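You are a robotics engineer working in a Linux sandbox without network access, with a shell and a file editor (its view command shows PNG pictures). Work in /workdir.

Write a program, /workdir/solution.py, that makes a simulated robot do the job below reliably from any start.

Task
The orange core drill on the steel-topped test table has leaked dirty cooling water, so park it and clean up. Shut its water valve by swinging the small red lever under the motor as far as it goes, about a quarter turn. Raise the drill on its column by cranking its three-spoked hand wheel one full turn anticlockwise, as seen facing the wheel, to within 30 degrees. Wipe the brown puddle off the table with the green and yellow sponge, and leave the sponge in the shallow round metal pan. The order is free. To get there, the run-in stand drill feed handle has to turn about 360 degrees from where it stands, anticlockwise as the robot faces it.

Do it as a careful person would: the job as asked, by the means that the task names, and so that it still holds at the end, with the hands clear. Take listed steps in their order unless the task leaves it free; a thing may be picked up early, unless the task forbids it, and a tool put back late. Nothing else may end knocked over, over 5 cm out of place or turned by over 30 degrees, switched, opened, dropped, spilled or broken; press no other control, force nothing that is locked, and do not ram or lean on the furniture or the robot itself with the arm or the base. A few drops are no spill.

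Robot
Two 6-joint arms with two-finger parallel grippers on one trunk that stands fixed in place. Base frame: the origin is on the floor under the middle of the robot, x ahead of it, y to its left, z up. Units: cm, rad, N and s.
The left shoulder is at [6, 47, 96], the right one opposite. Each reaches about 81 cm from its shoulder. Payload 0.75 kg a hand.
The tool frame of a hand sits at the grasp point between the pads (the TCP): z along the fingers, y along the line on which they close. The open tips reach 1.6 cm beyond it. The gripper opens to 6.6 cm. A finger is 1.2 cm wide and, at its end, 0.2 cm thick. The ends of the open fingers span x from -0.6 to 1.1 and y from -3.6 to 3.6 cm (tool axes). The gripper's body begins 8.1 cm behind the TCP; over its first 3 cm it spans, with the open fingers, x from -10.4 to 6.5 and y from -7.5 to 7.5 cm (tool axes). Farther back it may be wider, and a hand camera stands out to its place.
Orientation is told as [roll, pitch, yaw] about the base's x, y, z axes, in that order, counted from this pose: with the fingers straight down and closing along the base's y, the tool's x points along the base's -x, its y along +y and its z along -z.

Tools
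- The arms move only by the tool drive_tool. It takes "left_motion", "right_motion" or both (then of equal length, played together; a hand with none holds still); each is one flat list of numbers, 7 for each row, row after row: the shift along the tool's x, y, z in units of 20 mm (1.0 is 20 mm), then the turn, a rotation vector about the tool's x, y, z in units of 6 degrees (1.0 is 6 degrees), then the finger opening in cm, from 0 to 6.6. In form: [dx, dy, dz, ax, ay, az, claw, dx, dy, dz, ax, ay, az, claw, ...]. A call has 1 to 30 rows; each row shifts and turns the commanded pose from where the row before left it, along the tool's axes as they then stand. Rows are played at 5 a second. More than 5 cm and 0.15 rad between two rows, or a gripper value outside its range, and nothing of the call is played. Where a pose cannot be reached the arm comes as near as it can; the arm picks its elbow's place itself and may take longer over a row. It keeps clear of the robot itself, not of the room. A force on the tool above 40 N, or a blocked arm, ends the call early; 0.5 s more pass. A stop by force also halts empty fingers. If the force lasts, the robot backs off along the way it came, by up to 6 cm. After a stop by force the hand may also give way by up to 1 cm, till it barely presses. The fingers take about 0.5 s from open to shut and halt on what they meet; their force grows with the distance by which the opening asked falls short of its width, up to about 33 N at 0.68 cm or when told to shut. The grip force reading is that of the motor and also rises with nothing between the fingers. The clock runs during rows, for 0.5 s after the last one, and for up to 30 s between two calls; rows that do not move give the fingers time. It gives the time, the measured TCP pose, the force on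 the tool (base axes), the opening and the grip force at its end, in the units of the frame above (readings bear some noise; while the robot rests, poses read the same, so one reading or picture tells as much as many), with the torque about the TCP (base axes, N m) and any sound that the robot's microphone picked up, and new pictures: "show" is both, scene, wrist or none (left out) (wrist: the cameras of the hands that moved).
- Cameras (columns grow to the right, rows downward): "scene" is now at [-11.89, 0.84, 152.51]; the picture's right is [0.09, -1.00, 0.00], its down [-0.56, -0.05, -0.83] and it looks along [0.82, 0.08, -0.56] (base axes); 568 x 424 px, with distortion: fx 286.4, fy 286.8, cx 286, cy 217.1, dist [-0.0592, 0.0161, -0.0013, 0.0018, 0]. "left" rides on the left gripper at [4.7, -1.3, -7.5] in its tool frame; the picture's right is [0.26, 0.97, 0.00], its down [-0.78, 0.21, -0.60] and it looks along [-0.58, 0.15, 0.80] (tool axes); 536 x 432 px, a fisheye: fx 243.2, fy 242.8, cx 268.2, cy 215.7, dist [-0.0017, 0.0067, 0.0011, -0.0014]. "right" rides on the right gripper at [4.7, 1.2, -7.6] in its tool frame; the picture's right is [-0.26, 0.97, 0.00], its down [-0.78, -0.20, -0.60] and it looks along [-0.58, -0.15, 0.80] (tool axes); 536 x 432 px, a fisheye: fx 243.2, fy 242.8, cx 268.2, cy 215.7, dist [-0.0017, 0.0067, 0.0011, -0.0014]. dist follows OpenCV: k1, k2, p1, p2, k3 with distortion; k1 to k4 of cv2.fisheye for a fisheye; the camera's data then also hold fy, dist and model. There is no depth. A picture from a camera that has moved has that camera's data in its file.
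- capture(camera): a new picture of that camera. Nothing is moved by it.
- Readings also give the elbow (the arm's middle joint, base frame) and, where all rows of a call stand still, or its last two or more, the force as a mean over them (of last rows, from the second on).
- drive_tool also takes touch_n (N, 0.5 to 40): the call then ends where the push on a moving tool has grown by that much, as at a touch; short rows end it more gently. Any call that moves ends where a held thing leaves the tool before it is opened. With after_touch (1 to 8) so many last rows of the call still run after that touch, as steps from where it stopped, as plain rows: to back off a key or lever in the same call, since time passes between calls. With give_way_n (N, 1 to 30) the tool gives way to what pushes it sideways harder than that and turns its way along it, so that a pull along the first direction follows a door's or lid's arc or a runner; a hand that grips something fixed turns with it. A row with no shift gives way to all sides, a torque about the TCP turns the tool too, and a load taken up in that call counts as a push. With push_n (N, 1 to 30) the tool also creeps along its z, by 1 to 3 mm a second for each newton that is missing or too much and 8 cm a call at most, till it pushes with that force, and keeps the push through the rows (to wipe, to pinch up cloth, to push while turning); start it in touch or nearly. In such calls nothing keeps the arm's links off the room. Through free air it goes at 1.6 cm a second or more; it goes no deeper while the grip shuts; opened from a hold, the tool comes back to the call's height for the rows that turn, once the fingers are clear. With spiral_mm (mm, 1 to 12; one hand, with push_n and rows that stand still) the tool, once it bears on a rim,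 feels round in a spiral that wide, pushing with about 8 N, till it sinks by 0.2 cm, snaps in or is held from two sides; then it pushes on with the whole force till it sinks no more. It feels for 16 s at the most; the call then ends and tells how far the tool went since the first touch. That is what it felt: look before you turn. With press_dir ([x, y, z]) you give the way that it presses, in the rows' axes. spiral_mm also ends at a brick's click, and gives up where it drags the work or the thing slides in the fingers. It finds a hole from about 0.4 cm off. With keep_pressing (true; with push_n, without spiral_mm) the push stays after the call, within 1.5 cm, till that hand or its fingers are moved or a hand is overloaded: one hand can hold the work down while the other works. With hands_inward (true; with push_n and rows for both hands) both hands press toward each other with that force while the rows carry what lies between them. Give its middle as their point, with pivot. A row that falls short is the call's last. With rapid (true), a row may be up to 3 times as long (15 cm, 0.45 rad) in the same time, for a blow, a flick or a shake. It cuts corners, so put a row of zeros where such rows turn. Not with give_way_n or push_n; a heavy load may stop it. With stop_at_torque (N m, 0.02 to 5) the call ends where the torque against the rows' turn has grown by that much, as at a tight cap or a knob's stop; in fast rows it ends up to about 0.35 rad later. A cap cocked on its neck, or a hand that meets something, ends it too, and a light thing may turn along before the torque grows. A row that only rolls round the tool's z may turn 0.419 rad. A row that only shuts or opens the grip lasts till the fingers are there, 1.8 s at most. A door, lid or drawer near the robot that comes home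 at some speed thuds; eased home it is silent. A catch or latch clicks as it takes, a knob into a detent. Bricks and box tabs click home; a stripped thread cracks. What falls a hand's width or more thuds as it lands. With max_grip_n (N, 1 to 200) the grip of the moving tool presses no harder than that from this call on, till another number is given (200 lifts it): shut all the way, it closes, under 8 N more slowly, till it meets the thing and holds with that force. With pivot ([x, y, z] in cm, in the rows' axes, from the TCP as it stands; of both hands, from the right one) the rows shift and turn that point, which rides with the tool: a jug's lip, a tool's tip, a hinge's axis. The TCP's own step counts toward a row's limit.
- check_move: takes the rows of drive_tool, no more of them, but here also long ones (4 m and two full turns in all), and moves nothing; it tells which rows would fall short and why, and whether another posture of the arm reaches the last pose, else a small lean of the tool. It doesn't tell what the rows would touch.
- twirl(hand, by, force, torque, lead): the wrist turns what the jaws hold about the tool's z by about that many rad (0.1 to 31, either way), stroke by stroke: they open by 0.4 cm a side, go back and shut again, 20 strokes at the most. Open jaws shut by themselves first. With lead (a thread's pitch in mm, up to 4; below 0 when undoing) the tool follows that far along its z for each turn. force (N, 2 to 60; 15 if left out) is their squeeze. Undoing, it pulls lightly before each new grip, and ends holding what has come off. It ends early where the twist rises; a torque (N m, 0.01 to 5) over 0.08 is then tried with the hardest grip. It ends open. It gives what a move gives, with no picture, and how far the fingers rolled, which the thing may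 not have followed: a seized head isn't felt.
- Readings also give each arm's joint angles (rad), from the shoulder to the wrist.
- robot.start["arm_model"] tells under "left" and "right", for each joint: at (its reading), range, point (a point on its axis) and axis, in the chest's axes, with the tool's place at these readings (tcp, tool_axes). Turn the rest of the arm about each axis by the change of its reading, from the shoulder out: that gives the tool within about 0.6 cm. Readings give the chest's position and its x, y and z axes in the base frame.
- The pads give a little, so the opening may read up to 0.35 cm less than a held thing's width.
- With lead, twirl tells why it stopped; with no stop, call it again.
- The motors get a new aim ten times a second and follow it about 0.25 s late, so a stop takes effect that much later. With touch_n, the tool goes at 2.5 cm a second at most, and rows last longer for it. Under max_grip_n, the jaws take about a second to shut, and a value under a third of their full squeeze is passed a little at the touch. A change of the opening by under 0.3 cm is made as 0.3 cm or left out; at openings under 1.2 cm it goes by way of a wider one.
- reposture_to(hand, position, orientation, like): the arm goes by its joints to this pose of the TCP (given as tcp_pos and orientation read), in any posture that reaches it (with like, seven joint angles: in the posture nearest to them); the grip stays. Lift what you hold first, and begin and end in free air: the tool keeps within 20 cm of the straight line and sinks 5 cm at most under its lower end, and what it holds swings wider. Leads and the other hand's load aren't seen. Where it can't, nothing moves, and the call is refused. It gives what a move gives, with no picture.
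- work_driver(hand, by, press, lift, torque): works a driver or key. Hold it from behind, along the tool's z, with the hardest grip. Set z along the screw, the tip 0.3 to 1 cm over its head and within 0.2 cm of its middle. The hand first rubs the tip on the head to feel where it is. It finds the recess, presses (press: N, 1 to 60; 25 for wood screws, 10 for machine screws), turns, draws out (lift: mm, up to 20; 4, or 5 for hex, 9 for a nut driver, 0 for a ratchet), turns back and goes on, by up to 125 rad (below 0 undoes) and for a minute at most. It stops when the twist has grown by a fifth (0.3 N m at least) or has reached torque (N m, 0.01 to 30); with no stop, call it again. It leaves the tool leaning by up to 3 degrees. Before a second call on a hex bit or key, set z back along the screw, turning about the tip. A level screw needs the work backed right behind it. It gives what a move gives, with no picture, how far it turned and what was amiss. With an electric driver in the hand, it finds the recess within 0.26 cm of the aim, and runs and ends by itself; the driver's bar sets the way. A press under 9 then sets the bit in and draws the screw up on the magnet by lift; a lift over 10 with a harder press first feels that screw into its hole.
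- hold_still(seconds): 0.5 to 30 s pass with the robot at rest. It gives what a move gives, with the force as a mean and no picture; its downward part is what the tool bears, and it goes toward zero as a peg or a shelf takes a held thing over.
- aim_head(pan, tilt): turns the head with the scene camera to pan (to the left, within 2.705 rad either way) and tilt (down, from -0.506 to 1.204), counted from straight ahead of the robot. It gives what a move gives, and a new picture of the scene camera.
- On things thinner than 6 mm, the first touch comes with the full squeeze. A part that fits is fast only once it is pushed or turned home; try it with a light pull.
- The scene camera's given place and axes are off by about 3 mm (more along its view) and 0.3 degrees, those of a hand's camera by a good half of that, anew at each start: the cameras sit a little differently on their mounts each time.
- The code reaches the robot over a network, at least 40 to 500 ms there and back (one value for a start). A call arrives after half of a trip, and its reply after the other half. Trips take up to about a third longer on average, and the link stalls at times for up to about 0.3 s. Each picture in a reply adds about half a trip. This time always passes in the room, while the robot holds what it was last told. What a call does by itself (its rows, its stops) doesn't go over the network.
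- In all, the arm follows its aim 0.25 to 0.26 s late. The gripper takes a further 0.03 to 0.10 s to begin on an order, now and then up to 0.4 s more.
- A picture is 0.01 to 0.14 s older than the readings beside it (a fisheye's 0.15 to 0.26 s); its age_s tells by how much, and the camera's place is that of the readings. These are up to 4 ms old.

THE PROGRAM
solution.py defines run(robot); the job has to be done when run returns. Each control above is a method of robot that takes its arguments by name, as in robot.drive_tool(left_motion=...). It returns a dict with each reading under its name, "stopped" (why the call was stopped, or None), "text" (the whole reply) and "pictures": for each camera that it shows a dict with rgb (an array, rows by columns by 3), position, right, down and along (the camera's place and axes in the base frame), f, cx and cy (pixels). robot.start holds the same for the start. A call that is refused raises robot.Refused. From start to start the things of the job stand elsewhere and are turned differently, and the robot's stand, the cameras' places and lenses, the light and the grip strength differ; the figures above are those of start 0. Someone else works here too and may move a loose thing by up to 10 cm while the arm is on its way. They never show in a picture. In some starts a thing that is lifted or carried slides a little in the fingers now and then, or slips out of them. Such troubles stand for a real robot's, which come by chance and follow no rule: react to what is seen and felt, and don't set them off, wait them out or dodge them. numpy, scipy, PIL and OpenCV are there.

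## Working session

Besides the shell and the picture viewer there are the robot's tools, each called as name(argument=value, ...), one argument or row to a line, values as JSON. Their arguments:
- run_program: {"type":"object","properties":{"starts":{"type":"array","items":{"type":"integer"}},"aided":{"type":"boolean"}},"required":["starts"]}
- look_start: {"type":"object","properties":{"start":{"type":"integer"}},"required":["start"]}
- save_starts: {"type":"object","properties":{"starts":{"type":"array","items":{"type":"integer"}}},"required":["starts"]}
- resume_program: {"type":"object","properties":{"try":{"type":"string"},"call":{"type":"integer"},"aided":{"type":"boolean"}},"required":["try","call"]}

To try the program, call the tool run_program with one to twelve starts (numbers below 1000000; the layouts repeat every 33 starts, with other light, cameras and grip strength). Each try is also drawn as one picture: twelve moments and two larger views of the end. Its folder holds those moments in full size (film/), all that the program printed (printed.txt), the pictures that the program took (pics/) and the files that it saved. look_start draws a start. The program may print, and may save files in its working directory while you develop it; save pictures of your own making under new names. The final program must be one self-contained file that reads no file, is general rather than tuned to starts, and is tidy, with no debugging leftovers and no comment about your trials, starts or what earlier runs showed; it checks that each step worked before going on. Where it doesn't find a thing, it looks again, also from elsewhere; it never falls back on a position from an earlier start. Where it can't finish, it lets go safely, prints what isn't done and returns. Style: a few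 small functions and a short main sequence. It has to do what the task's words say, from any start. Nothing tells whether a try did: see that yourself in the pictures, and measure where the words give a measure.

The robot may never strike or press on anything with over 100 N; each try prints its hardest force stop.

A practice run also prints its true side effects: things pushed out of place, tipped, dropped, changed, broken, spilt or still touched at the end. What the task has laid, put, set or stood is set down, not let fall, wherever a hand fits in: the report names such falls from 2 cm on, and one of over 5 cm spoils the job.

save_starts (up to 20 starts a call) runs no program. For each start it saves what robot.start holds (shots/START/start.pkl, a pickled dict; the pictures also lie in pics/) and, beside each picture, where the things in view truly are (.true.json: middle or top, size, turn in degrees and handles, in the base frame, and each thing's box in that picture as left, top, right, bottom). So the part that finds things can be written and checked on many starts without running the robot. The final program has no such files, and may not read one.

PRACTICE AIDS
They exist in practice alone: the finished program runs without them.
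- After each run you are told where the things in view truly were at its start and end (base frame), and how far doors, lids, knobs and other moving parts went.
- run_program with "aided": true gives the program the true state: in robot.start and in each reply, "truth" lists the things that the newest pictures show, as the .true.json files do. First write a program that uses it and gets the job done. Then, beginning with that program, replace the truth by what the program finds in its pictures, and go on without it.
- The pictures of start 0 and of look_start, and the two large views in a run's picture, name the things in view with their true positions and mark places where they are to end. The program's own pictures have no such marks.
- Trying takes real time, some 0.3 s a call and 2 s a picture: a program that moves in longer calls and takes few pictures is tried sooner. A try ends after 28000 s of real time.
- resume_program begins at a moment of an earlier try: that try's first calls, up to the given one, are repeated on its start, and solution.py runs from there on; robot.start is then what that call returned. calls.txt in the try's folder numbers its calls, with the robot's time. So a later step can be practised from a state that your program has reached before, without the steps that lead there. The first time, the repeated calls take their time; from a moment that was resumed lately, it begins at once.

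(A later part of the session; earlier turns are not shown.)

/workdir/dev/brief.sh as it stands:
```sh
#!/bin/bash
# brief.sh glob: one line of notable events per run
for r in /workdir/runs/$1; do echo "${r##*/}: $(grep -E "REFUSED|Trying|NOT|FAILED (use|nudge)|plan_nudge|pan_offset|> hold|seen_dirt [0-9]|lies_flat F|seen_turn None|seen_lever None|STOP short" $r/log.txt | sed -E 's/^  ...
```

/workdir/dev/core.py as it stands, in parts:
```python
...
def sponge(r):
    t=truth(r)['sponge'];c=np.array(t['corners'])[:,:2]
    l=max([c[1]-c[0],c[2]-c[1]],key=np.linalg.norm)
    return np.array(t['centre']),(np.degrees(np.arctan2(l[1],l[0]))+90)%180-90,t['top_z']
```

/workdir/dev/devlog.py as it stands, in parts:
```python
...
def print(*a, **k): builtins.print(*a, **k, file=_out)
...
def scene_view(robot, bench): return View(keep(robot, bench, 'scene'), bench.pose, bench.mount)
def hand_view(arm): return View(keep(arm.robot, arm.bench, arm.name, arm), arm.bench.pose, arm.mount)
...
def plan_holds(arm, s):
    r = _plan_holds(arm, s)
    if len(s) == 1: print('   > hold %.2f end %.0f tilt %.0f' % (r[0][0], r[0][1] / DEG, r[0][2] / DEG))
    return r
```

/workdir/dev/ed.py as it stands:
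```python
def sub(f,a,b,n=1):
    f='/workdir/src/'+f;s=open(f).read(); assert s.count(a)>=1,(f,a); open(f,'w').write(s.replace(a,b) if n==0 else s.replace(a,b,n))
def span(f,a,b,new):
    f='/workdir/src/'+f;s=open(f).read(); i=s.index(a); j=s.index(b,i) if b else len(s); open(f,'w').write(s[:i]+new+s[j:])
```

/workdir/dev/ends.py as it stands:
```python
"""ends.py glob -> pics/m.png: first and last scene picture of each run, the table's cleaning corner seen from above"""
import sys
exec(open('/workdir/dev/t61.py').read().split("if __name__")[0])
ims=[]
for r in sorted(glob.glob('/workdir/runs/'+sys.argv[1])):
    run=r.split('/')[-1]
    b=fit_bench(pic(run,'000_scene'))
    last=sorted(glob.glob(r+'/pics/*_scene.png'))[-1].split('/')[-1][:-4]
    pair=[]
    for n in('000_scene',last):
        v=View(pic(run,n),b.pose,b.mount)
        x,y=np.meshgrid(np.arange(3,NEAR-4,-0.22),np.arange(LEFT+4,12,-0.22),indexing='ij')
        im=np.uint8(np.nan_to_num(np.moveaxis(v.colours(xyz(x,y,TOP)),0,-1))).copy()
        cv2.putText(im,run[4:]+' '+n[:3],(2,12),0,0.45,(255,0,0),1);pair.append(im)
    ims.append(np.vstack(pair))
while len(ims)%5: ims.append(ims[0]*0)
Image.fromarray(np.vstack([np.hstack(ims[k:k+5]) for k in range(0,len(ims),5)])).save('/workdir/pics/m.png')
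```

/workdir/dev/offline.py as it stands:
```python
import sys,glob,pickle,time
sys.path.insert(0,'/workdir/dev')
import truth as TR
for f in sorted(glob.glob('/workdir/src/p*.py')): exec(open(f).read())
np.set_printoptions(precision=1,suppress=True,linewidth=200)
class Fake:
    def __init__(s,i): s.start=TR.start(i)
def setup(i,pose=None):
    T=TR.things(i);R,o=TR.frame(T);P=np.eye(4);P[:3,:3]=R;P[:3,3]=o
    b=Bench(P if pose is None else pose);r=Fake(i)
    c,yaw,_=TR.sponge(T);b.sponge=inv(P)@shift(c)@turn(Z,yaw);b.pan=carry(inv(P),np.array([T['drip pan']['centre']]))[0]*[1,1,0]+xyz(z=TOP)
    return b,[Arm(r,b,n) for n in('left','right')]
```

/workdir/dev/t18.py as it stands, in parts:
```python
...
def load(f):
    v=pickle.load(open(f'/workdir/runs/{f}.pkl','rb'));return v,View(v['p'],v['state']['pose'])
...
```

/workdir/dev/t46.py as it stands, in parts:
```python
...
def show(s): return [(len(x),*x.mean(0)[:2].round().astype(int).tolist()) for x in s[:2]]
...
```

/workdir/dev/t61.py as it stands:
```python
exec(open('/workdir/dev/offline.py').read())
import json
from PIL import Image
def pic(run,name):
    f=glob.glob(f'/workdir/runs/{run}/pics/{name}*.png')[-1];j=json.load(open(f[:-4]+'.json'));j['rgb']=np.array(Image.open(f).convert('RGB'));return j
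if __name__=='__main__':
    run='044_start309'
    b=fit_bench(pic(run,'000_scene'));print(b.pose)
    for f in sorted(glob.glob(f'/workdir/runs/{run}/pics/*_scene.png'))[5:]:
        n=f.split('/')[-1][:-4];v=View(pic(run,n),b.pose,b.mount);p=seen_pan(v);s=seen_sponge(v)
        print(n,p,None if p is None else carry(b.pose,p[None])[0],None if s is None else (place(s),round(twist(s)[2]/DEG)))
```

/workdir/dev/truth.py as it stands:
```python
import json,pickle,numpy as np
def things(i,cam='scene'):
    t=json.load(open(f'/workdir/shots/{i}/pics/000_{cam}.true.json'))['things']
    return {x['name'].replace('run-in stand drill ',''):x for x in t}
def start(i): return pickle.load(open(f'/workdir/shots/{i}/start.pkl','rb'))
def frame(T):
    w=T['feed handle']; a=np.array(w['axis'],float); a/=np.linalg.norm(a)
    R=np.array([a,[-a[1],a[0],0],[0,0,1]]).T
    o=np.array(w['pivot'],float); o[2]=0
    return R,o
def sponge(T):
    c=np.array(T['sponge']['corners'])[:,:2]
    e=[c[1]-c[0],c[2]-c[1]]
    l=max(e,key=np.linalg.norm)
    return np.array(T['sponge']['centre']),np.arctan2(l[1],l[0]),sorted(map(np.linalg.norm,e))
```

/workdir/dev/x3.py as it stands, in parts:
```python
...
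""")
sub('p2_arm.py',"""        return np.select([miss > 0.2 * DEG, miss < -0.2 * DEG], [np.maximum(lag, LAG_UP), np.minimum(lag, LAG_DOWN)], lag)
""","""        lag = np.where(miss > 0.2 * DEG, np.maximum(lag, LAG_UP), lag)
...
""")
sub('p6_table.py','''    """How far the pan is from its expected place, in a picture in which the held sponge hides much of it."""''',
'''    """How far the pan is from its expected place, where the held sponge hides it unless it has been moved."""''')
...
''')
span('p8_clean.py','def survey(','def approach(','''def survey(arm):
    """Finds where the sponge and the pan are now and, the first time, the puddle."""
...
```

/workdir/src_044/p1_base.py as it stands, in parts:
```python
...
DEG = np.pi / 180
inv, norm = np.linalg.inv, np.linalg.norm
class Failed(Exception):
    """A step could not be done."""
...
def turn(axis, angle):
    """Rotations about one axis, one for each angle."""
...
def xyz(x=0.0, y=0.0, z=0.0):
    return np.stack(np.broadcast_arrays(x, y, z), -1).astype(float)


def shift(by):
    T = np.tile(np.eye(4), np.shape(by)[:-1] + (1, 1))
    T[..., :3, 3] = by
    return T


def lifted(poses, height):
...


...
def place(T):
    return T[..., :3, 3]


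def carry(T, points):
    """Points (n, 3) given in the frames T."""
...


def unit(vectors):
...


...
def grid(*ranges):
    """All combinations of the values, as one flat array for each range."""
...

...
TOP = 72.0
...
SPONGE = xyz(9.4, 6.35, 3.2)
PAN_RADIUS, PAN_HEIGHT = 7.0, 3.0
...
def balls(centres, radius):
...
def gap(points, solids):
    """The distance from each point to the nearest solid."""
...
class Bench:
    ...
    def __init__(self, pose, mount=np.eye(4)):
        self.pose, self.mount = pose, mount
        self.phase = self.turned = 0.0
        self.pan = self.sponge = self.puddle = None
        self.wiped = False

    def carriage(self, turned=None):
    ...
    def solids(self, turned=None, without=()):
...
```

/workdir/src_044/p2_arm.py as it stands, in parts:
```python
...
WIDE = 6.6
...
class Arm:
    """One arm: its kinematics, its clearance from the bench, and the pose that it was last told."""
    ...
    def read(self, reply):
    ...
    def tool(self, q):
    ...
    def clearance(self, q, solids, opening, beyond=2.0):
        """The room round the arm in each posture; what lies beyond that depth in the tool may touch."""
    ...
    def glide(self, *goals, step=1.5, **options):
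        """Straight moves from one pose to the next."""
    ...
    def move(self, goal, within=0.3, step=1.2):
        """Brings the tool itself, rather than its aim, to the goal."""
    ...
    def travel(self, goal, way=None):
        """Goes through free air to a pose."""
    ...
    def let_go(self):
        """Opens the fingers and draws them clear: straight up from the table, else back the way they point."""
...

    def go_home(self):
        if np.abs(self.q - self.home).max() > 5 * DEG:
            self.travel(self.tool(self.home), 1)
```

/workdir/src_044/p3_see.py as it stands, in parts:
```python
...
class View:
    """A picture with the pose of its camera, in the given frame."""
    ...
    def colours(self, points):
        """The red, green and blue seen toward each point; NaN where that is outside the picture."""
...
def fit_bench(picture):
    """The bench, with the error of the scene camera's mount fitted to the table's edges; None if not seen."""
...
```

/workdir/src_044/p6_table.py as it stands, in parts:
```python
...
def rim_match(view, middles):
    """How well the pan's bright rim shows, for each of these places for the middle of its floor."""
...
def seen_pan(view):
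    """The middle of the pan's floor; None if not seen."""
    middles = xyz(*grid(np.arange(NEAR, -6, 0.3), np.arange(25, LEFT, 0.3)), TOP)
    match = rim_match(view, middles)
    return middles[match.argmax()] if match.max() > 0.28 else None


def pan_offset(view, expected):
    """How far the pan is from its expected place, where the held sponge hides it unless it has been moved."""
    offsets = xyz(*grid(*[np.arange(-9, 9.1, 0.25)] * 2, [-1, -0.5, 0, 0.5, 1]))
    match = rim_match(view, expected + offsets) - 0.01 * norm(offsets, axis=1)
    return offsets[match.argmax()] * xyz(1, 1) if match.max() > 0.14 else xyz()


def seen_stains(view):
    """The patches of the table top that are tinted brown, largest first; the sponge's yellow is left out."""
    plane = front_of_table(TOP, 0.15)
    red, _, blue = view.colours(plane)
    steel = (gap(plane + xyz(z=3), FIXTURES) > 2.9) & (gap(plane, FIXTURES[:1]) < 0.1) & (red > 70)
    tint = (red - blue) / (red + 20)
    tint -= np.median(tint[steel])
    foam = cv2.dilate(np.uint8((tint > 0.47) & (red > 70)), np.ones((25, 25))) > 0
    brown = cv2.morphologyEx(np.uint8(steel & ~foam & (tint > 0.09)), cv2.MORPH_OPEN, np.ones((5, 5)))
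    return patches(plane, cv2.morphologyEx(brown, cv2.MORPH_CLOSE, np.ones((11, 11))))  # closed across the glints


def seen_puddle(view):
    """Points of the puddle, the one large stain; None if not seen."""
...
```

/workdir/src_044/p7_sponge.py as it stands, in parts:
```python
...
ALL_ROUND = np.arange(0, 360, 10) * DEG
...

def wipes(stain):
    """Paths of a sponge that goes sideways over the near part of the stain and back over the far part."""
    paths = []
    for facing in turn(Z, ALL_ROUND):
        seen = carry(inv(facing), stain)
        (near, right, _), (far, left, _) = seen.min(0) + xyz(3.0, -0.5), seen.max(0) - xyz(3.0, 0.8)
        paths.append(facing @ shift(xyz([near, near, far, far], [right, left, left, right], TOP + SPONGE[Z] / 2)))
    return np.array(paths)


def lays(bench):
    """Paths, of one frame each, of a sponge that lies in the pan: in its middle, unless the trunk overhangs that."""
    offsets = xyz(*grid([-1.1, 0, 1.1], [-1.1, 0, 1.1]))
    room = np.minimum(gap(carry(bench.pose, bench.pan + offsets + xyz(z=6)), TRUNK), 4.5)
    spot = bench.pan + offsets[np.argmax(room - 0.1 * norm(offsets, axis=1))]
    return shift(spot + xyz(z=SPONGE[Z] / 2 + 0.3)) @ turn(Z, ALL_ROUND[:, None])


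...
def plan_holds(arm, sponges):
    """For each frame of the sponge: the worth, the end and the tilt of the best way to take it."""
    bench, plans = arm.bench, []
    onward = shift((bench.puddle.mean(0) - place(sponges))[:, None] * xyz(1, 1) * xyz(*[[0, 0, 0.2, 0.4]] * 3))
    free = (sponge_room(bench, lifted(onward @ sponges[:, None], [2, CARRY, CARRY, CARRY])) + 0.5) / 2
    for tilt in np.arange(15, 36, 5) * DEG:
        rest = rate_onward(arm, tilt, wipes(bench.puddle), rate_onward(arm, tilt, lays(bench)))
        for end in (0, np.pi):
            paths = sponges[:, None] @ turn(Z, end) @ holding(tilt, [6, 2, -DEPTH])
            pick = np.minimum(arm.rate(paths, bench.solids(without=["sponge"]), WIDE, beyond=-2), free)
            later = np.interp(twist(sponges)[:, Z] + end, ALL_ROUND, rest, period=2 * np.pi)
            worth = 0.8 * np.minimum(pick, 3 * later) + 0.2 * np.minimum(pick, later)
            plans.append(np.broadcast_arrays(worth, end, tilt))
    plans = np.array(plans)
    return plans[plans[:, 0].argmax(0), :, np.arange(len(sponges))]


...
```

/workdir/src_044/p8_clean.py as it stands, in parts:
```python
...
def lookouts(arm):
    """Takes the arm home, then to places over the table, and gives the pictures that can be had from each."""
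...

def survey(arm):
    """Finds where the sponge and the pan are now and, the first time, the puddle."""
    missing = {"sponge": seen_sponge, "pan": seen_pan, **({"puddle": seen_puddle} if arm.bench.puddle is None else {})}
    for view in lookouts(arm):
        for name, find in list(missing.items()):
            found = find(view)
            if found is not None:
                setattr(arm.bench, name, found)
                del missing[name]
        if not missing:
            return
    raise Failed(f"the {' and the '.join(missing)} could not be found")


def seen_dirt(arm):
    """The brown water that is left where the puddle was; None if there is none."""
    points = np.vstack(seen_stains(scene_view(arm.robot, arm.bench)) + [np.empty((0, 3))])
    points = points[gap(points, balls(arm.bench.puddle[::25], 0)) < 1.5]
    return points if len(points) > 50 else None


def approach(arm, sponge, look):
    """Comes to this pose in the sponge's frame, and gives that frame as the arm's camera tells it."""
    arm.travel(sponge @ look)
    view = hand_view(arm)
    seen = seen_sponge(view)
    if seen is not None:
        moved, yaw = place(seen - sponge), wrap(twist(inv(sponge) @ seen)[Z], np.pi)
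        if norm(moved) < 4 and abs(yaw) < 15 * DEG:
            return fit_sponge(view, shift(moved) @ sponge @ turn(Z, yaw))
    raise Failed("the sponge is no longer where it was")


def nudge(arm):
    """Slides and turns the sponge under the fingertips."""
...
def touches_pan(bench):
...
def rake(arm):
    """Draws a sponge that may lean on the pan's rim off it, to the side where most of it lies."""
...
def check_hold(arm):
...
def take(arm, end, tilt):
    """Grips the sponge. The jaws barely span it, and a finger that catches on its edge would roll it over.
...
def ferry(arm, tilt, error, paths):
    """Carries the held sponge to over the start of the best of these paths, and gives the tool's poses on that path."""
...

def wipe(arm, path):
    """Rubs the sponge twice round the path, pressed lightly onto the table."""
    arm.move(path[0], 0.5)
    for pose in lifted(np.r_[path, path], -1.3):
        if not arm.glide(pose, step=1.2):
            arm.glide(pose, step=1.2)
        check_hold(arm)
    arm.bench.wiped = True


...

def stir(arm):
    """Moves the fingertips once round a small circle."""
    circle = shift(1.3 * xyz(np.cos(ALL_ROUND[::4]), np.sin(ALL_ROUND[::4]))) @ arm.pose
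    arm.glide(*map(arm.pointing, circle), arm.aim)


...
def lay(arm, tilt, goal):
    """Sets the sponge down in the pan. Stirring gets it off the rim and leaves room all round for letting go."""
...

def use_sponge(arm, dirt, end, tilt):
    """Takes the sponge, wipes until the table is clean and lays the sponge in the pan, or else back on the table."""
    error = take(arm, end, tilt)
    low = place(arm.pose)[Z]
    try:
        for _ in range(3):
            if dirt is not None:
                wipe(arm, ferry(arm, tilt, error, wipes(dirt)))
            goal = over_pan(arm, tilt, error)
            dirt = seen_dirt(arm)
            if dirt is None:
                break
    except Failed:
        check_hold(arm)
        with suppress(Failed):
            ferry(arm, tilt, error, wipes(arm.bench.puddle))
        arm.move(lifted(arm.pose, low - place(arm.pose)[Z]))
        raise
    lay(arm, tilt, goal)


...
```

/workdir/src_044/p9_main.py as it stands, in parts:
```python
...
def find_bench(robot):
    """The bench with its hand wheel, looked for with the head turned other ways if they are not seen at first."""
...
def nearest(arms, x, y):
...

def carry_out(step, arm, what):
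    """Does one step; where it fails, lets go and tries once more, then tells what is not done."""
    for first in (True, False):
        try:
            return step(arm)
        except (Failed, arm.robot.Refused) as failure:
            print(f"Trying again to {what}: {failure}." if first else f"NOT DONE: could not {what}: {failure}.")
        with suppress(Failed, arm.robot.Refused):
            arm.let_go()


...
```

View /workdir/pics/m.png

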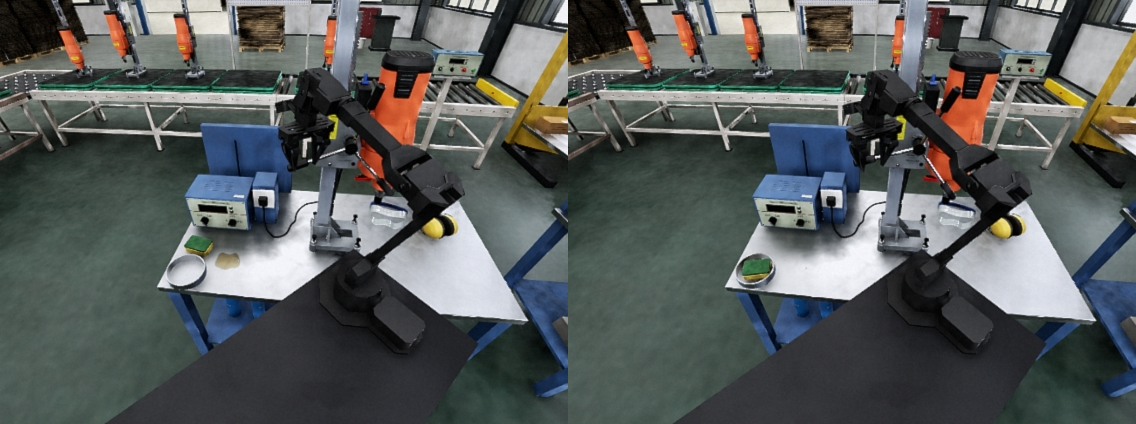

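```bash
cd /workdir; cat > dev/t64.py <<'E'
exec(open('/workdir/dev/offline.py').read())
for r in sorted(glob.glob('/workdir/runs/04[01]_*'))+sorted(glob.glob('/workdir/runs/039_*')):
    try: L=pickle.load(open(r+'/log.pkl','rb'))
    except Exception: continue
    W=[e for e in L if e['who'].startswith('wipe')][:8]
    if len(W)<8: continue
    P=W[0]['state']['puddle'];Bi=inv(W[0]['bench']);out=[];cs=[]
    for e in W:
        t=e['r'].get('truth') or []
        T={x['name']:x for x in (t['things'] if isinstance(t,dict) else t)}
        if 'sponge' not in T: break
        cs.append(carry(Bi,np.array(T['sponge']['corners'])))
    if len(cs)<8: continue
    f=unit(W[0]['aim'][:3,Z]*[1,1,0]);F=turn(Z,np.arctan2(f[1],f[0]));p=carry(inv(F),P);c=carry(inv(F),np.vstack(cs));pan=carry(inv(F),W[0]['state']['pan'][None])[0]
    print(r.split('/')[-1],W[0]['h'][0],'face %4.0f'%(np.arctan2(f[1],f[0])/DEG),'over near,right',(p.min(0)-c.min(0))[:2],'far,left',(c.max(0)-p.max(0))[:2],'pan room %.1f'%(norm((c-pan)[:,:2],axis=1).min()-7))
E
python3 dev/t64.py
```

```text
040_start0 l face  -10 over near,right [1.9 4.8] far,left [1.3 0.4] pan room 1.4
040_start1 l face  -30 over near,right [2.  4.3] far,left [1.2 1.8] pan room 0.9
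040_start10 l face  -30 over near,right [1.4 3.3] far,left [1.9 2.6] pan room 3.8
040_start13 l face  -40 over near,right [2.3 4.8] far,left [0.8 1.4] pan room 0.7
040_start14 l face  -30 over near,right [1.2 4.2] far,left [1.9 2.1] pan room 1.1
040_start7 l face  -60 over near,right [1.2 3.8] far,left [1.6 3. ] pan room 0.7
041_start105 r face  150 over near,right [2.7 4.9] far,left [0.8 1.3] pan room 2.0
041_start138 r face   90 over near,right [1.8 5. ] far,left [2.  1.5] pan room 1.2
041_start171 r face  -20 over near,right [1.9 4.8] far,left [1.3 1.9] pan room 0.3
041_start51 l face  -50 over near,right [1.6 4.1] far,left [1.5 3.2] pan room 2.5
041_start53 l face  -30 over near,right [1.3 4. ] far,left [1.5 2. ] pan room 1.4
041_start72 r face  -30 over near,right [2.1 4.4] far,left [1.6 2.5] pan room 0.2
041_start86 l face  -30 over near,right [1.6 4.2] far,left [1.2 1.6] pan room 0.5
041_start94 l face -130 over near,right [1.4 3.9] far,left [1.2 2.4] pan room 1.6
039_start0 l face  -10 over near,right [2.1 4.9] far,left [1.4 0.3] pan room 1.4
039_start1 l face  -30 over near,right [2.  4.3] far,left [1.1 1.8] pan room 0.9
039_start10 l face  -30 over near,right [1.2 3.6] far,left [1.9 2.6] pan room 3.9
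039_start12 l face  -30 over near,right [1.2 4.4] far,left [1.8 1.1] pan room 1.6
039_start13 l face  -40 over near,right [1.9 4.5] far,left [1.1 1.7] pan room 1.1
039_start14 l face  -30 over near,right [1.7 4. ] far,left [1.6 2. ] pan room 0.8
039_start3 l face  -30 over near,right [1.3 3.8] far,left [2.  2.6] pan room 1.0
039_start7 l face  -60 over near,right [1.5 3.7] far,left [1.6 3.1] pan room 0.6
```

```bash
cd /workdir; cat > dev/t65.py <<'E'
exec(open('/workdir/dev/offline.py').read())
np.set_printoptions(precision=2)
for r in ('041_start72','041_start171','040_start1'):
    L=pickle.load(open('/workdir/runs/'+r+'/log.pkl','rb'))
    W=[e for e in L if e['who'].startswith('wipe')][:8]
    P=W[0]['state']['puddle'];Bi=inv(W[0]['bench']);print(r,P.min(0),P.max(0))
    for e in W[:5]:
        t=e['r'].get('truth') or []
        T={x['name']:x for x in (t['things'] if isinstance(t,dict) else t)}
        c=carry(Bi,np.array(T['sponge']['corners']));print(c.mean(0),' '.join('(%.1f %.1f %.2f)'%tuple(p) for p in c[np.argsort(c[:,2])[:4]]),(Bi[:3,:3]@e['r'][e['h']+'_force']).round())
print({k:v for k,v in T['sponge'].items() if k!='corners'},list(T))
E
python3 dev/t65.py; python3 dev/ends.py '041_*'
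```

```text
041_start72 [-19.3   35.05  72.  ] [-11.35  44.2   72.  ]
[-19.77  35.51  72.3 ] (-14.3 35.2 72.30) (-21.4 40.6 72.30) (-25.1 35.7 72.30) (-18.3 30.5 72.30) [ -5. -11.  28.]
[-15.33  43.56  72.72] (-9.9 43.4 72.40) (-20.6 43.7 72.40) (-13.7 38.7 72.50) (-17.1 48.5 73.60) [ -9. -24.  24.]
[-14.16  43.6   73.35] (-15.8 48.6 72.40) (-19.4 43.8 72.40) (-12.8 38.7 73.80) (-8.6 43.4 74.80) [-8. 13. 20.]
[-14.65  38.95  73.33] (-9.2 38.7 72.40) (-16.1 44.0 72.50) (-20.0 39.2 73.60) (-13.3 33.9 74.80) [2. 5. 2.]
[-16.36  35.21  73.62] (-10.9 34.9 72.50) (-17.8 40.3 72.50) (-21.7 35.4 74.70) (-15.0 30.3 74.80) [ 5. 19.  9.]
041_start171 [-19.15  34.75  72.  ] [-11.2   43.75  72.  ]
[-18.6   33.85  72.3 ] (-13.3 34.6 72.30) (-21.1 38.5 72.30) (-23.9 33.0 72.30) (-16.1 29.2 72.30) [-3. -9. 25.]
[-15.32  42.49  73.  ] (-20.6 41.6 72.30) (-10.0 43.3 72.40) (-12.7 37.9 72.50) (-17.9 47.1 74.80) [ -6. -22.  23.]
[-14.52  42.73  73.  ] (-12.1 38.1 72.30) (-17.1 47.3 72.40) (-19.7 41.9 72.50) (-9.2 43.6 74.80) [-7. 10. 21.]
[-15.86  34.27  73.62] (-10.6 35.2 72.50) (-18.4 39.0 72.50) (-21.0 33.3 74.70) (-13.5 29.6 74.80) [ 5. 20. 13.]
[-16.9   33.86  72.97] (-19.5 38.5 72.30) (-14.3 29.3 72.40) (-11.7 34.7 72.60) (-22.2 32.9 74.60) [11. -6. 18.]
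040_start1 [-19.   35.2  72. ] [-11.65  43.75  72.  ]
[-19.63  35.3   72.75] (-14.4 35.6 72.30) (-21.6 40.2 72.40) (-25.0 35.0 72.40) (-17.7 30.4 73.90) [-14.   9.  11.]
[-14.98  42.35  72.67] (-9.7 42.7 72.30) (-20.3 42.0 72.40) (-13.0 37.5 72.40) (-17.1 47.2 73.60) [-4. -2.  6.]
[-12.91  42.03  72.97] (-7.7 42.4 72.30) (-18.2 41.7 72.30) (-14.9 46.9 72.40) (-11.0 37.1 74.90) [-20.   9.   9.]
[-16.73  34.75  73.68] (-11.5 35.1 72.50) (-18.7 39.6 72.50) (-22.1 34.5 74.80) (-14.8 29.8 74.90) [-15.  14.   8.]
[-18.61  35.25  72.97] (-20.6 40.1 72.30) (-16.6 30.3 72.40) (-13.4 35.5 72.60) (-24.0 35.1 74.60) [ 18. -12.   2.]
{'name': 'sponge', 'centre': [56.6, 11.0, 73.6], 'top_z': 75.4} ['run-in stand drill water valve', 'run-in stand drill feed handle', 'sponge', 'drip pan', 'run-in stand volts dial', 'run-in stand power switch', 'run-in stand drill plug', 'core bit', 'run-in stand drill cord']
```

```bash
cd /workdir; cat > dev/t66.py <<'E'
exec(open('/workdir/dev/t61.py').read().split("if __name__")[0])
ims=[]
for r in sorted(glob.glob('/workdir/runs/'+sys.argv[1])):
    run=r.split('/')[-1]
    fs=sorted(glob.glob(r+'/pics/*_scene.png'))
    if len(fs)<3: continue
    b=fit_bench(pic(run,'000_scene'))
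    n=fs[-1].split('/')[-1][:-4]
    v=View(pic(run,n),b.pose,b.mount)
    x,y=np.meshgrid(np.arange(-7,-23,-0.16),np.arange(47,31,-0.16),indexing='ij')
    im=np.uint8(np.nan_to_num(np.moveaxis(v.colours(xyz(x,y,TOP)),0,-1))).copy()
    cv2.putText(im,run.replace('start',''),(2,12),0,0.4,(255,0,0),1);ims.append(im)
while len(ims)%12: ims.append(ims[0]*0)
Image.fromarray(np.vstack([np.hstack(ims[k:k+12]) for k in range(0,len(ims),12)])).save('/workdir/pics/m.png')
E
python3 dev/t66.py '0[34][7-9014]_*'
```

```text
(no output)
```

View /workdir/pics/m.png

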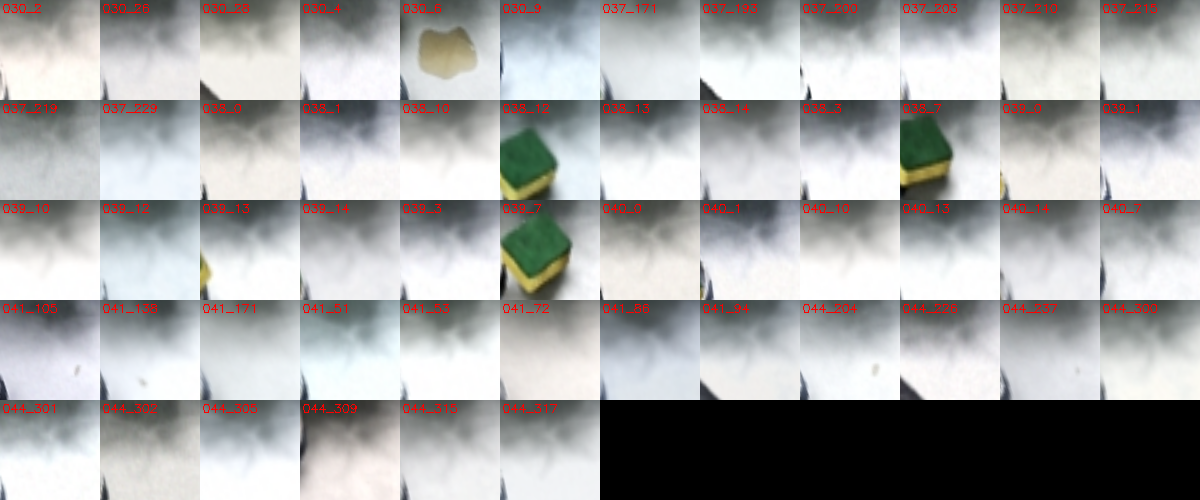

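```bash
cd /workdir; cat > dev/t67.py <<'E'
exec(open('/workdir/dev/offline.py').read())
for r in sorted(glob.glob('/workdir/runs/04[01]_*')):
    L=pickle.load(open(r+'/log.pkl','rb'))
    W=[e for e in L if e['who'].startswith('wipe')][:8]
    if len(W)<8: continue
    P=W[0]['state']['puddle'];pan=W[0]['state']['pan']
    f=unit(W[0]['aim'][:3,Z]*[1,1,0]);k=int(round(np.arctan2(f[1],f[0])/DEG/10))%36
    path=wipes(P)[k];beyond=np.maximum(np.abs(place(inv(path)@shift(pan)))-SPONGE/2,0)
    print(r.split('/')[-1],k*10,norm(beyond,axis=1)-7,pan)
E
python3 dev/t67.py
```

```text
040_start0 350 [ 7.3 -0.9  0.8  8.1] [-22.8  52.6  72. ]
040_start1 330 [5.1 0.2 2.6 6.6] [-22.8  52.6  72. ]
040_start10 330 [ 8.4  2.7  5.3 10.2] [-22.8  56.2  72. ]
040_start13 320 [3.9 1.1 3.8 5.9] [-22.8  52.6  72. ]
040_start14 330 [5.3 0.1 2.9 7.1] [-22.5  52.9  72. ]
040_start7 300 [ 1.5 -0.   3.   4.1] [-18.9  52.9  72. ]
041_start105 150 [3.  6.3 4.3 0.1] [-22.8  52.9  72. ]
041_start138 90 [6.1 3.1 0.4 4.2] [-22.8  52.9  72. ]
041_start171 340 [ 6.5 -0.7  1.8  7.8] [-22.8  52.6  72. ]
041_start51 310 [2.8 1.9 4.5 5.2] [-22.8  52.9  72. ]
041_start53 330 [4.8 0.9 3.4 6.6] [-23.1  52.9  72. ]
041_start72 330 [ 5.2 -0.1  2.9  7.1] [-22.8  52.9  72. ]
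041_start86 330 [5.2 0.2 2.6 6.7] [-22.5  52.9  72. ]
041_start94 230 [1.  9.5 9.5 1.1] [-25.2  52.9  72. ]
```

```bash
cd /workdir; cat > dev/edit45.py <<'E'
exec(open('/workdir/dev/ed.py').read())
sub('p1_base.py','''        self.pan = self.sponge = self.puddle = None
        self.wiped = False
''','''        self.pan = self.sponge = self.puddle = self.dirt = None
''')
span('p2_arm.py','    def go_home(self):',None,'''    def go_home(self):
        """Goes back to the first posture, leaning back from it where that would be close to the wheel."""
        rests = self.home - np.outer([0, 15, 30], [0, 1, 0, 0, 0, 0]) * DEG
        rest = rests[np.minimum(self.clearance(rests, self.bench.solids(), WIDE), 6).argmax()]
        if np.abs(self.q - rest).max() > 5 * DEG:
            self.travel(self.tool(rest), 1)
''')
sub('p6_table.py','match.max() > 0.28','match.max() > 0.23')
span('p6_table.py','def pan_offset','def seen_stains','''def pan_offset(view, expected):
    """How far from its expected place the pan shows round the held sponge; None if it does not show."""
    offsets = xyz(*grid(*[np.arange(-4, 4.1, 0.25)] * 2, [-1, -0.5, 0, 0.5, 1]))
    match = rim_match(view, expected + offsets) - 0.01 * norm(offsets, axis=1)
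    return offsets[match.argmax()] * xyz(1, 1) if match.max() > 0.14 else None


''')
span('p7_sponge.py','def wipes','def lays','''def wipes(bench, stain):
    """Paths of a sponge that goes sideways over the near part of the stain and back over the far part.

    Their corners are drawn in where they would meet the pan."""
    paths = []
    for facing in turn(Z, ALL_ROUND):
        seen, pan = carry(inv(facing), stain), carry(inv(facing), bench.pan[None])
        (near, right, _), (far, left, _) = seen.min(0) + xyz(3.0, -0.5), seen.max(0) - xyz(3.0, -0.5)
        corners = xyz([near, near, far, far], [right, left, left, right], TOP + SPONGE[Z] / 2)
        apart = np.copysign(np.maximum(np.abs(corners - pan) - SPONGE / 2, 0.01), corners - pan) * xyz(1, 1)
        corners += unit(apart) * np.clip(PAN_RADIUS - norm(apart, axis=1, keepdims=True), 0, 2.5)
        paths.append(facing @ shift(corners))
    return np.array(paths)


''')
sub('p7_sponge.py','wipes(bench.puddle)','wipes(bench, bench.puddle)')
span('p8_clean.py','def seen_dirt','def approach','''def seen_dirt(arm):
    """The brown water that is left where the puddle was, apart from what the pan mirrors; None if there is none."""
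    points = np.vstack(seen_stains(scene_view(arm.robot, arm.bench)) + [np.empty((0, 3))])
    points = points[gap(points, balls(arm.bench.puddle[::25], 0)) < 1.5]
    points = points[norm(points - arm.bench.pan, axis=1) > PAN_RADIUS + 2.5]
    return points if len(points) > 50 else None


def pan_moved(arm):
    """Looks whether the pan has been put elsewhere, and takes note of where."""
    pan = seen_pan(scene_view(arm.robot, arm.bench))
    moved = pan is not None and norm(pan - arm.bench.pan) > 1.5
    if moved:
        arm.bench.pan = pan
    return moved


''')
span('p8_clean.py','def wipe(','def stir','''def wipe(arm, tilt, error):
    """Rubs the sponge twice round over the dirt, pressed lightly onto the table."""
    for _ in range(3):
        path = ferry(arm, tilt, error, wipes(arm.bench, arm.bench.dirt))
        if not pan_moved(arm):
            break
    arm.move(path[0], 0.5)
    for pose in lifted(np.r_[path, path], -1.3):
        if not arm.glide(pose, step=1.2):
            arm.glide(pose, step=1.2)
        check_hold(arm)


def over_pan(arm, tilt, error):
    """Carries the sponge over the pan, wherever that is seen now, and gives the tool's pose for laying it in."""
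    bench = arm.bench
    for _ in range(5):
        goal = ferry(arm, tilt, error, lays(bench))[0]
        if pan_moved(arm):
            continue
        off = pan_offset(hand_view(arm), bench.pan + place(error))
        if off is None:
            ferry(arm, tilt, error, wipes(bench, bench.puddle))  # out of the way, for a better look
            if not pan_moved(arm):
                return ferry(arm, tilt, error, lays(bench))[0]
        elif norm(off) < 1.2:
            return shift(off) @ goal
        else:
            error = shift(off) @ error
    raise Failed("the pan was not found")


''')
span('p8_clean.py','def use_sponge',None,'''def use_sponge(arm, end, tilt):
    """Takes the sponge, wipes until the table is clean and lays the sponge in the pan, or else back on the table."""
    bench, error = arm.bench, take(arm, end, tilt)
    low = place(arm.pose)[Z]
    try:
        for _ in range(3):
            if bench.dirt is not None:
                wipe(arm, tilt, error)
            goal = over_pan(arm, tilt, error)
            bench.dirt = seen_dirt(arm)
            if bench.dirt is None:
                break
    except Failed:
        check_hold(arm)
        with suppress(Failed):
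            ferry(arm, tilt, error, wipes(bench, bench.puddle))
        arm.move(lifted(arm.pose, low - place(arm.pose)[Z]))
        raise
    lay(arm, tilt, goal)


def clean_up(arm):
    """Looks and acts by turns, till the sponge is seen in the pan and the table clean."""
    bench, laid, mishap = arm.bench, False, None
    for attempt in range(10):
        survey(arm)
        if laid and norm((place(bench.sponge) - bench.pan)[:2]) < 3:
            bench.dirt = seen_dirt(arm)
            if bench.dirt is None:
                return
        worth, *hold = plan_holds(arm, bench.sponge[None])[0]
        try:
            laid = False
            if mishap and touches_pan(bench):
                rake(arm)
            elif worth < max(0.35 - 0.08 * attempt, 0.05):
                nudge(arm)
            else:
                use_sponge(arm, *hold)
                laid = True
            mishap = None
        except Failed as failure:
            mishap = failure
        arm.let_go()
    raise Failed(mishap or "the table is not clean, or the sponge not in the pan")
''')
span('p8_clean.py','def survey','def seen_dirt','''def survey(arm):
    """Finds where the sponge and the pan are now and, the first time, the puddle."""
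    bench, missing = arm.bench, {"sponge": seen_sponge, "pan": seen_pan}
    for view in lookouts(arm):
        if bench.puddle is None:
            bench.puddle = bench.dirt = seen_puddle(view)
        for name, find in list(missing.items()):
            found = find(view)
            if found is not None:
                setattr(bench, name, found)
                del missing[name]
        if not missing and bench.puddle is not None:
            return
    raise Failed(f"the {' and the '.join(missing) or 'puddle'} could not be found")


''')
span('p9_main.py','def carry_out',None,'''def carry_out(step, arm):
    """Does one step; where it fails, lets go and tries once more. Gives what was amiss in the end, if anything."""
    for _ in range(2):
        try:
            return step(arm)
        except (Failed, arm.robot.Refused) as failure:
            amiss = failure
        with suppress(Failed, arm.robot.Refused):
            arm.let_go()
    return amiss


def run(robot):
    bench = find_bench(robot)
    if bench is None:
        print("NOT DONE: nothing of the job, as the table with the drill was not found.")
        return
    arms = [Arm(robot, bench, name) for name in ("left", "right")]
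    at_drill, at_puddle = nearest(arms, -25, 0), nearest(arms, -15, 50)
    steps = [("raise the drill", raise_drill, at_drill),
             ("shut the water valve", shut_valve, at_drill),
             ("take the hand clear of the drill", Arm.go_home, at_drill),
             ("wipe up and leave the sponge in the pan", clean_up, at_puddle),
             ("take the hand clear of the table", Arm.go_home, at_puddle),
             ("raise the drill", raise_drill, at_drill),  # only a look, unless the wheel has run back
             ("take the hand clear of the drill", Arm.go_home, at_drill)]
    for what, amiss in {what: carry_out(step, arm) for what, step, arm in steps}.items():
        print(f"NOT DONE: could not {what}: {amiss}." if amiss else f"Done: {what}.")
''')
E
python3 dev/edit45.py; grep -n "wiped\|wipes(" src/*.py dev/devlog.py dev/e2[34].py | cut -c1-150
cat > dev/t68.py <<'E'
exec(open('/workdir/dev/t61.py').read().split("if __name__")[0])
run='044_start309'
b=fit_bench(pic(run,'000_scene'));b.puddle=seen_puddle(View(pic(run,'000_scene'),b.pose,b.mount))
class A: bench=b;robot=None
for f in sorted(glob.glob(f'/workdir/runs/{run}/pics/*_scene.png'))[5:]:
    n=f.split('/')[-1][:-4];v=View(pic(run,n),b.pose,b.mount);scene_view=lambda *a:v
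    p=seen_pan(v);b.pan=b.pan if p is None else p
    d=seen_dirt(A);print(n,p,None if d is None else (len(d),d.mean(0)))
E
python3 dev/t68.py
```

```text
src/p7_sponge.py:27:def wipes(bench, stain):
src/p7_sponge.py:86:        rest = rate_onward(arm, tilt, wipes(bench, bench.puddle), rate_onward(arm, tilt, lays(bench)))
src/p8_clean.py:138:        path = ferry(arm, tilt, error, wipes(arm.bench, arm.bench.dirt))
src/p8_clean.py:157:            ferry(arm, tilt, error, wipes(bench, bench.puddle))  # out of the way, for a better look
src/p8_clean.py:212:            ferry(arm, tilt, error, wipes(bench, bench.puddle))
099_scene [-22.8  52.9  72. ] (2779, array([-15.2,  39.7,  72. ]))
143_scene [-16.2  46.9  72. ] None
157_scene [-14.4  45.1  72. ] None
158_scene [-14.4  45.1  72. ] None
180_scene [-14.4  45.1  72. ] None
181_scene [-14.4  45.1  72. ] None
196_scene [-14.4  45.1  72. ] None
197_scene [-14.4  45.1  72. ] None
221_scene [-14.7  45.1  72. ] None
237_scene [-14.7  44.5  72. ] None
263_scene [-14.7  44.5  72. ] None
280_scene [-16.2  43.3  72. ] None
301_scene [-16.2  43.3  72. ] None
317_scene [-15.3  43.9  72. ] None
341_scene [-15.3  43.9  72. ] None
360_scene [-16.2  45.7  72. ] None
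408_scene [-13.8  53.2  72. ] None
426_scene [-13.5  52.9  72. ] None
427_scene [-13.5  52.9  72. ] None
```

```bash
cd /workdir; python3 - <<'E'
import pickle
L=pickle.load(open('runs/041_start53/log.pkl','rb'))
t=L[0]['r']['truth'];t=t['things'] if isinstance(t,dict) else t
for x in t:
    if 'feed' in x['name'] or 'valve' in x['name']: print(x)
E
grep -h "seen_turn" runs/04[13]_*/log.txt | awk '$3>330 || $3=="None"' | awk '{printf "%s ",$3}'; cat dev/e23.py dev/e24.py; ls dev/e*.py | tr '\n' ' '
```

```text
{'name': 'run-in stand drill water valve', 'centre': [78.3, -32.5, 92.1], 'handles': [[78.3, -32.3, 90.8]], 'moves': 'turns', 'axis': [-1.0, 0.0, 0.0], 'pivot': [78.4, -33.0, 94.2], 'now': 80.0, 'shut_open': [0.0, 80.0]}
{'name': 'run-in stand drill feed handle', 'centre': [71.2, -24.2, 108.5], 'handles': [[68.2, -24.2, 123.5], [68.2, -37.2, 101.0], [68.2, -11.2, 101.0]], 'moves': 'turns', 'axis': [1.0, 0.0, 0.0], 'pivot': [80.0, -24.2, 108.5], 'now': 0.1, 'shut_open': [0.0, 360.0]}
352.5 356.8 365.3 357.5 363.2 353.4 354.0 355.5 351.2 363.1 352.5 353.1 def run(robot):
    bench = find_bench(robot)
    arms = [Arm(robot, bench, name) for name in ("left", "right")]
    at_drill = nearest(arms, -25, 0)
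    carry_out(raise_drill, at_drill, "raise the drill")
_clean_up = clean_up
class Enough(BaseException): pass
_lay = lay
def lay(*a):
    raise Enough
_run = run
def run(robot):
    try: _run(robot)
    except Enough: pass
dev/e1.py dev/e10.py dev/e11.py dev/e12.py dev/e13.py dev/e14.py dev/e15.py dev/e16.py dev/e17.py dev/e18.py dev/e19.py dev/e2.py dev/e20.py dev/e20h.py dev/e21.py dev/e22.py dev/e23.py dev/e24.py dev/e3.py dev/e4.py dev/e5.py dev/e6.py dev/e7.py dev/e8.py dev/e9.py dev/ed.py dev/edit45.py dev/ends.py 
```

```bash
cd /workdir; sed -i "s/^traced('pan_offset'.*/traced('pan_offset', lambda r, *a: r)\ntraced('pan_moved', lambda r, *a: r)/" dev/devlog.py; sed -i 's/pan_offset|/pan_offset|pan_moved True|/' dev/brief.sh; python3 dev/mk.py -; python3 -c "import ast;ast.parse(open('/workdir/solution.py').read())"; python3 -m pyflakes solution.py 2>/dev/null | head
```

```text
(no output)
```

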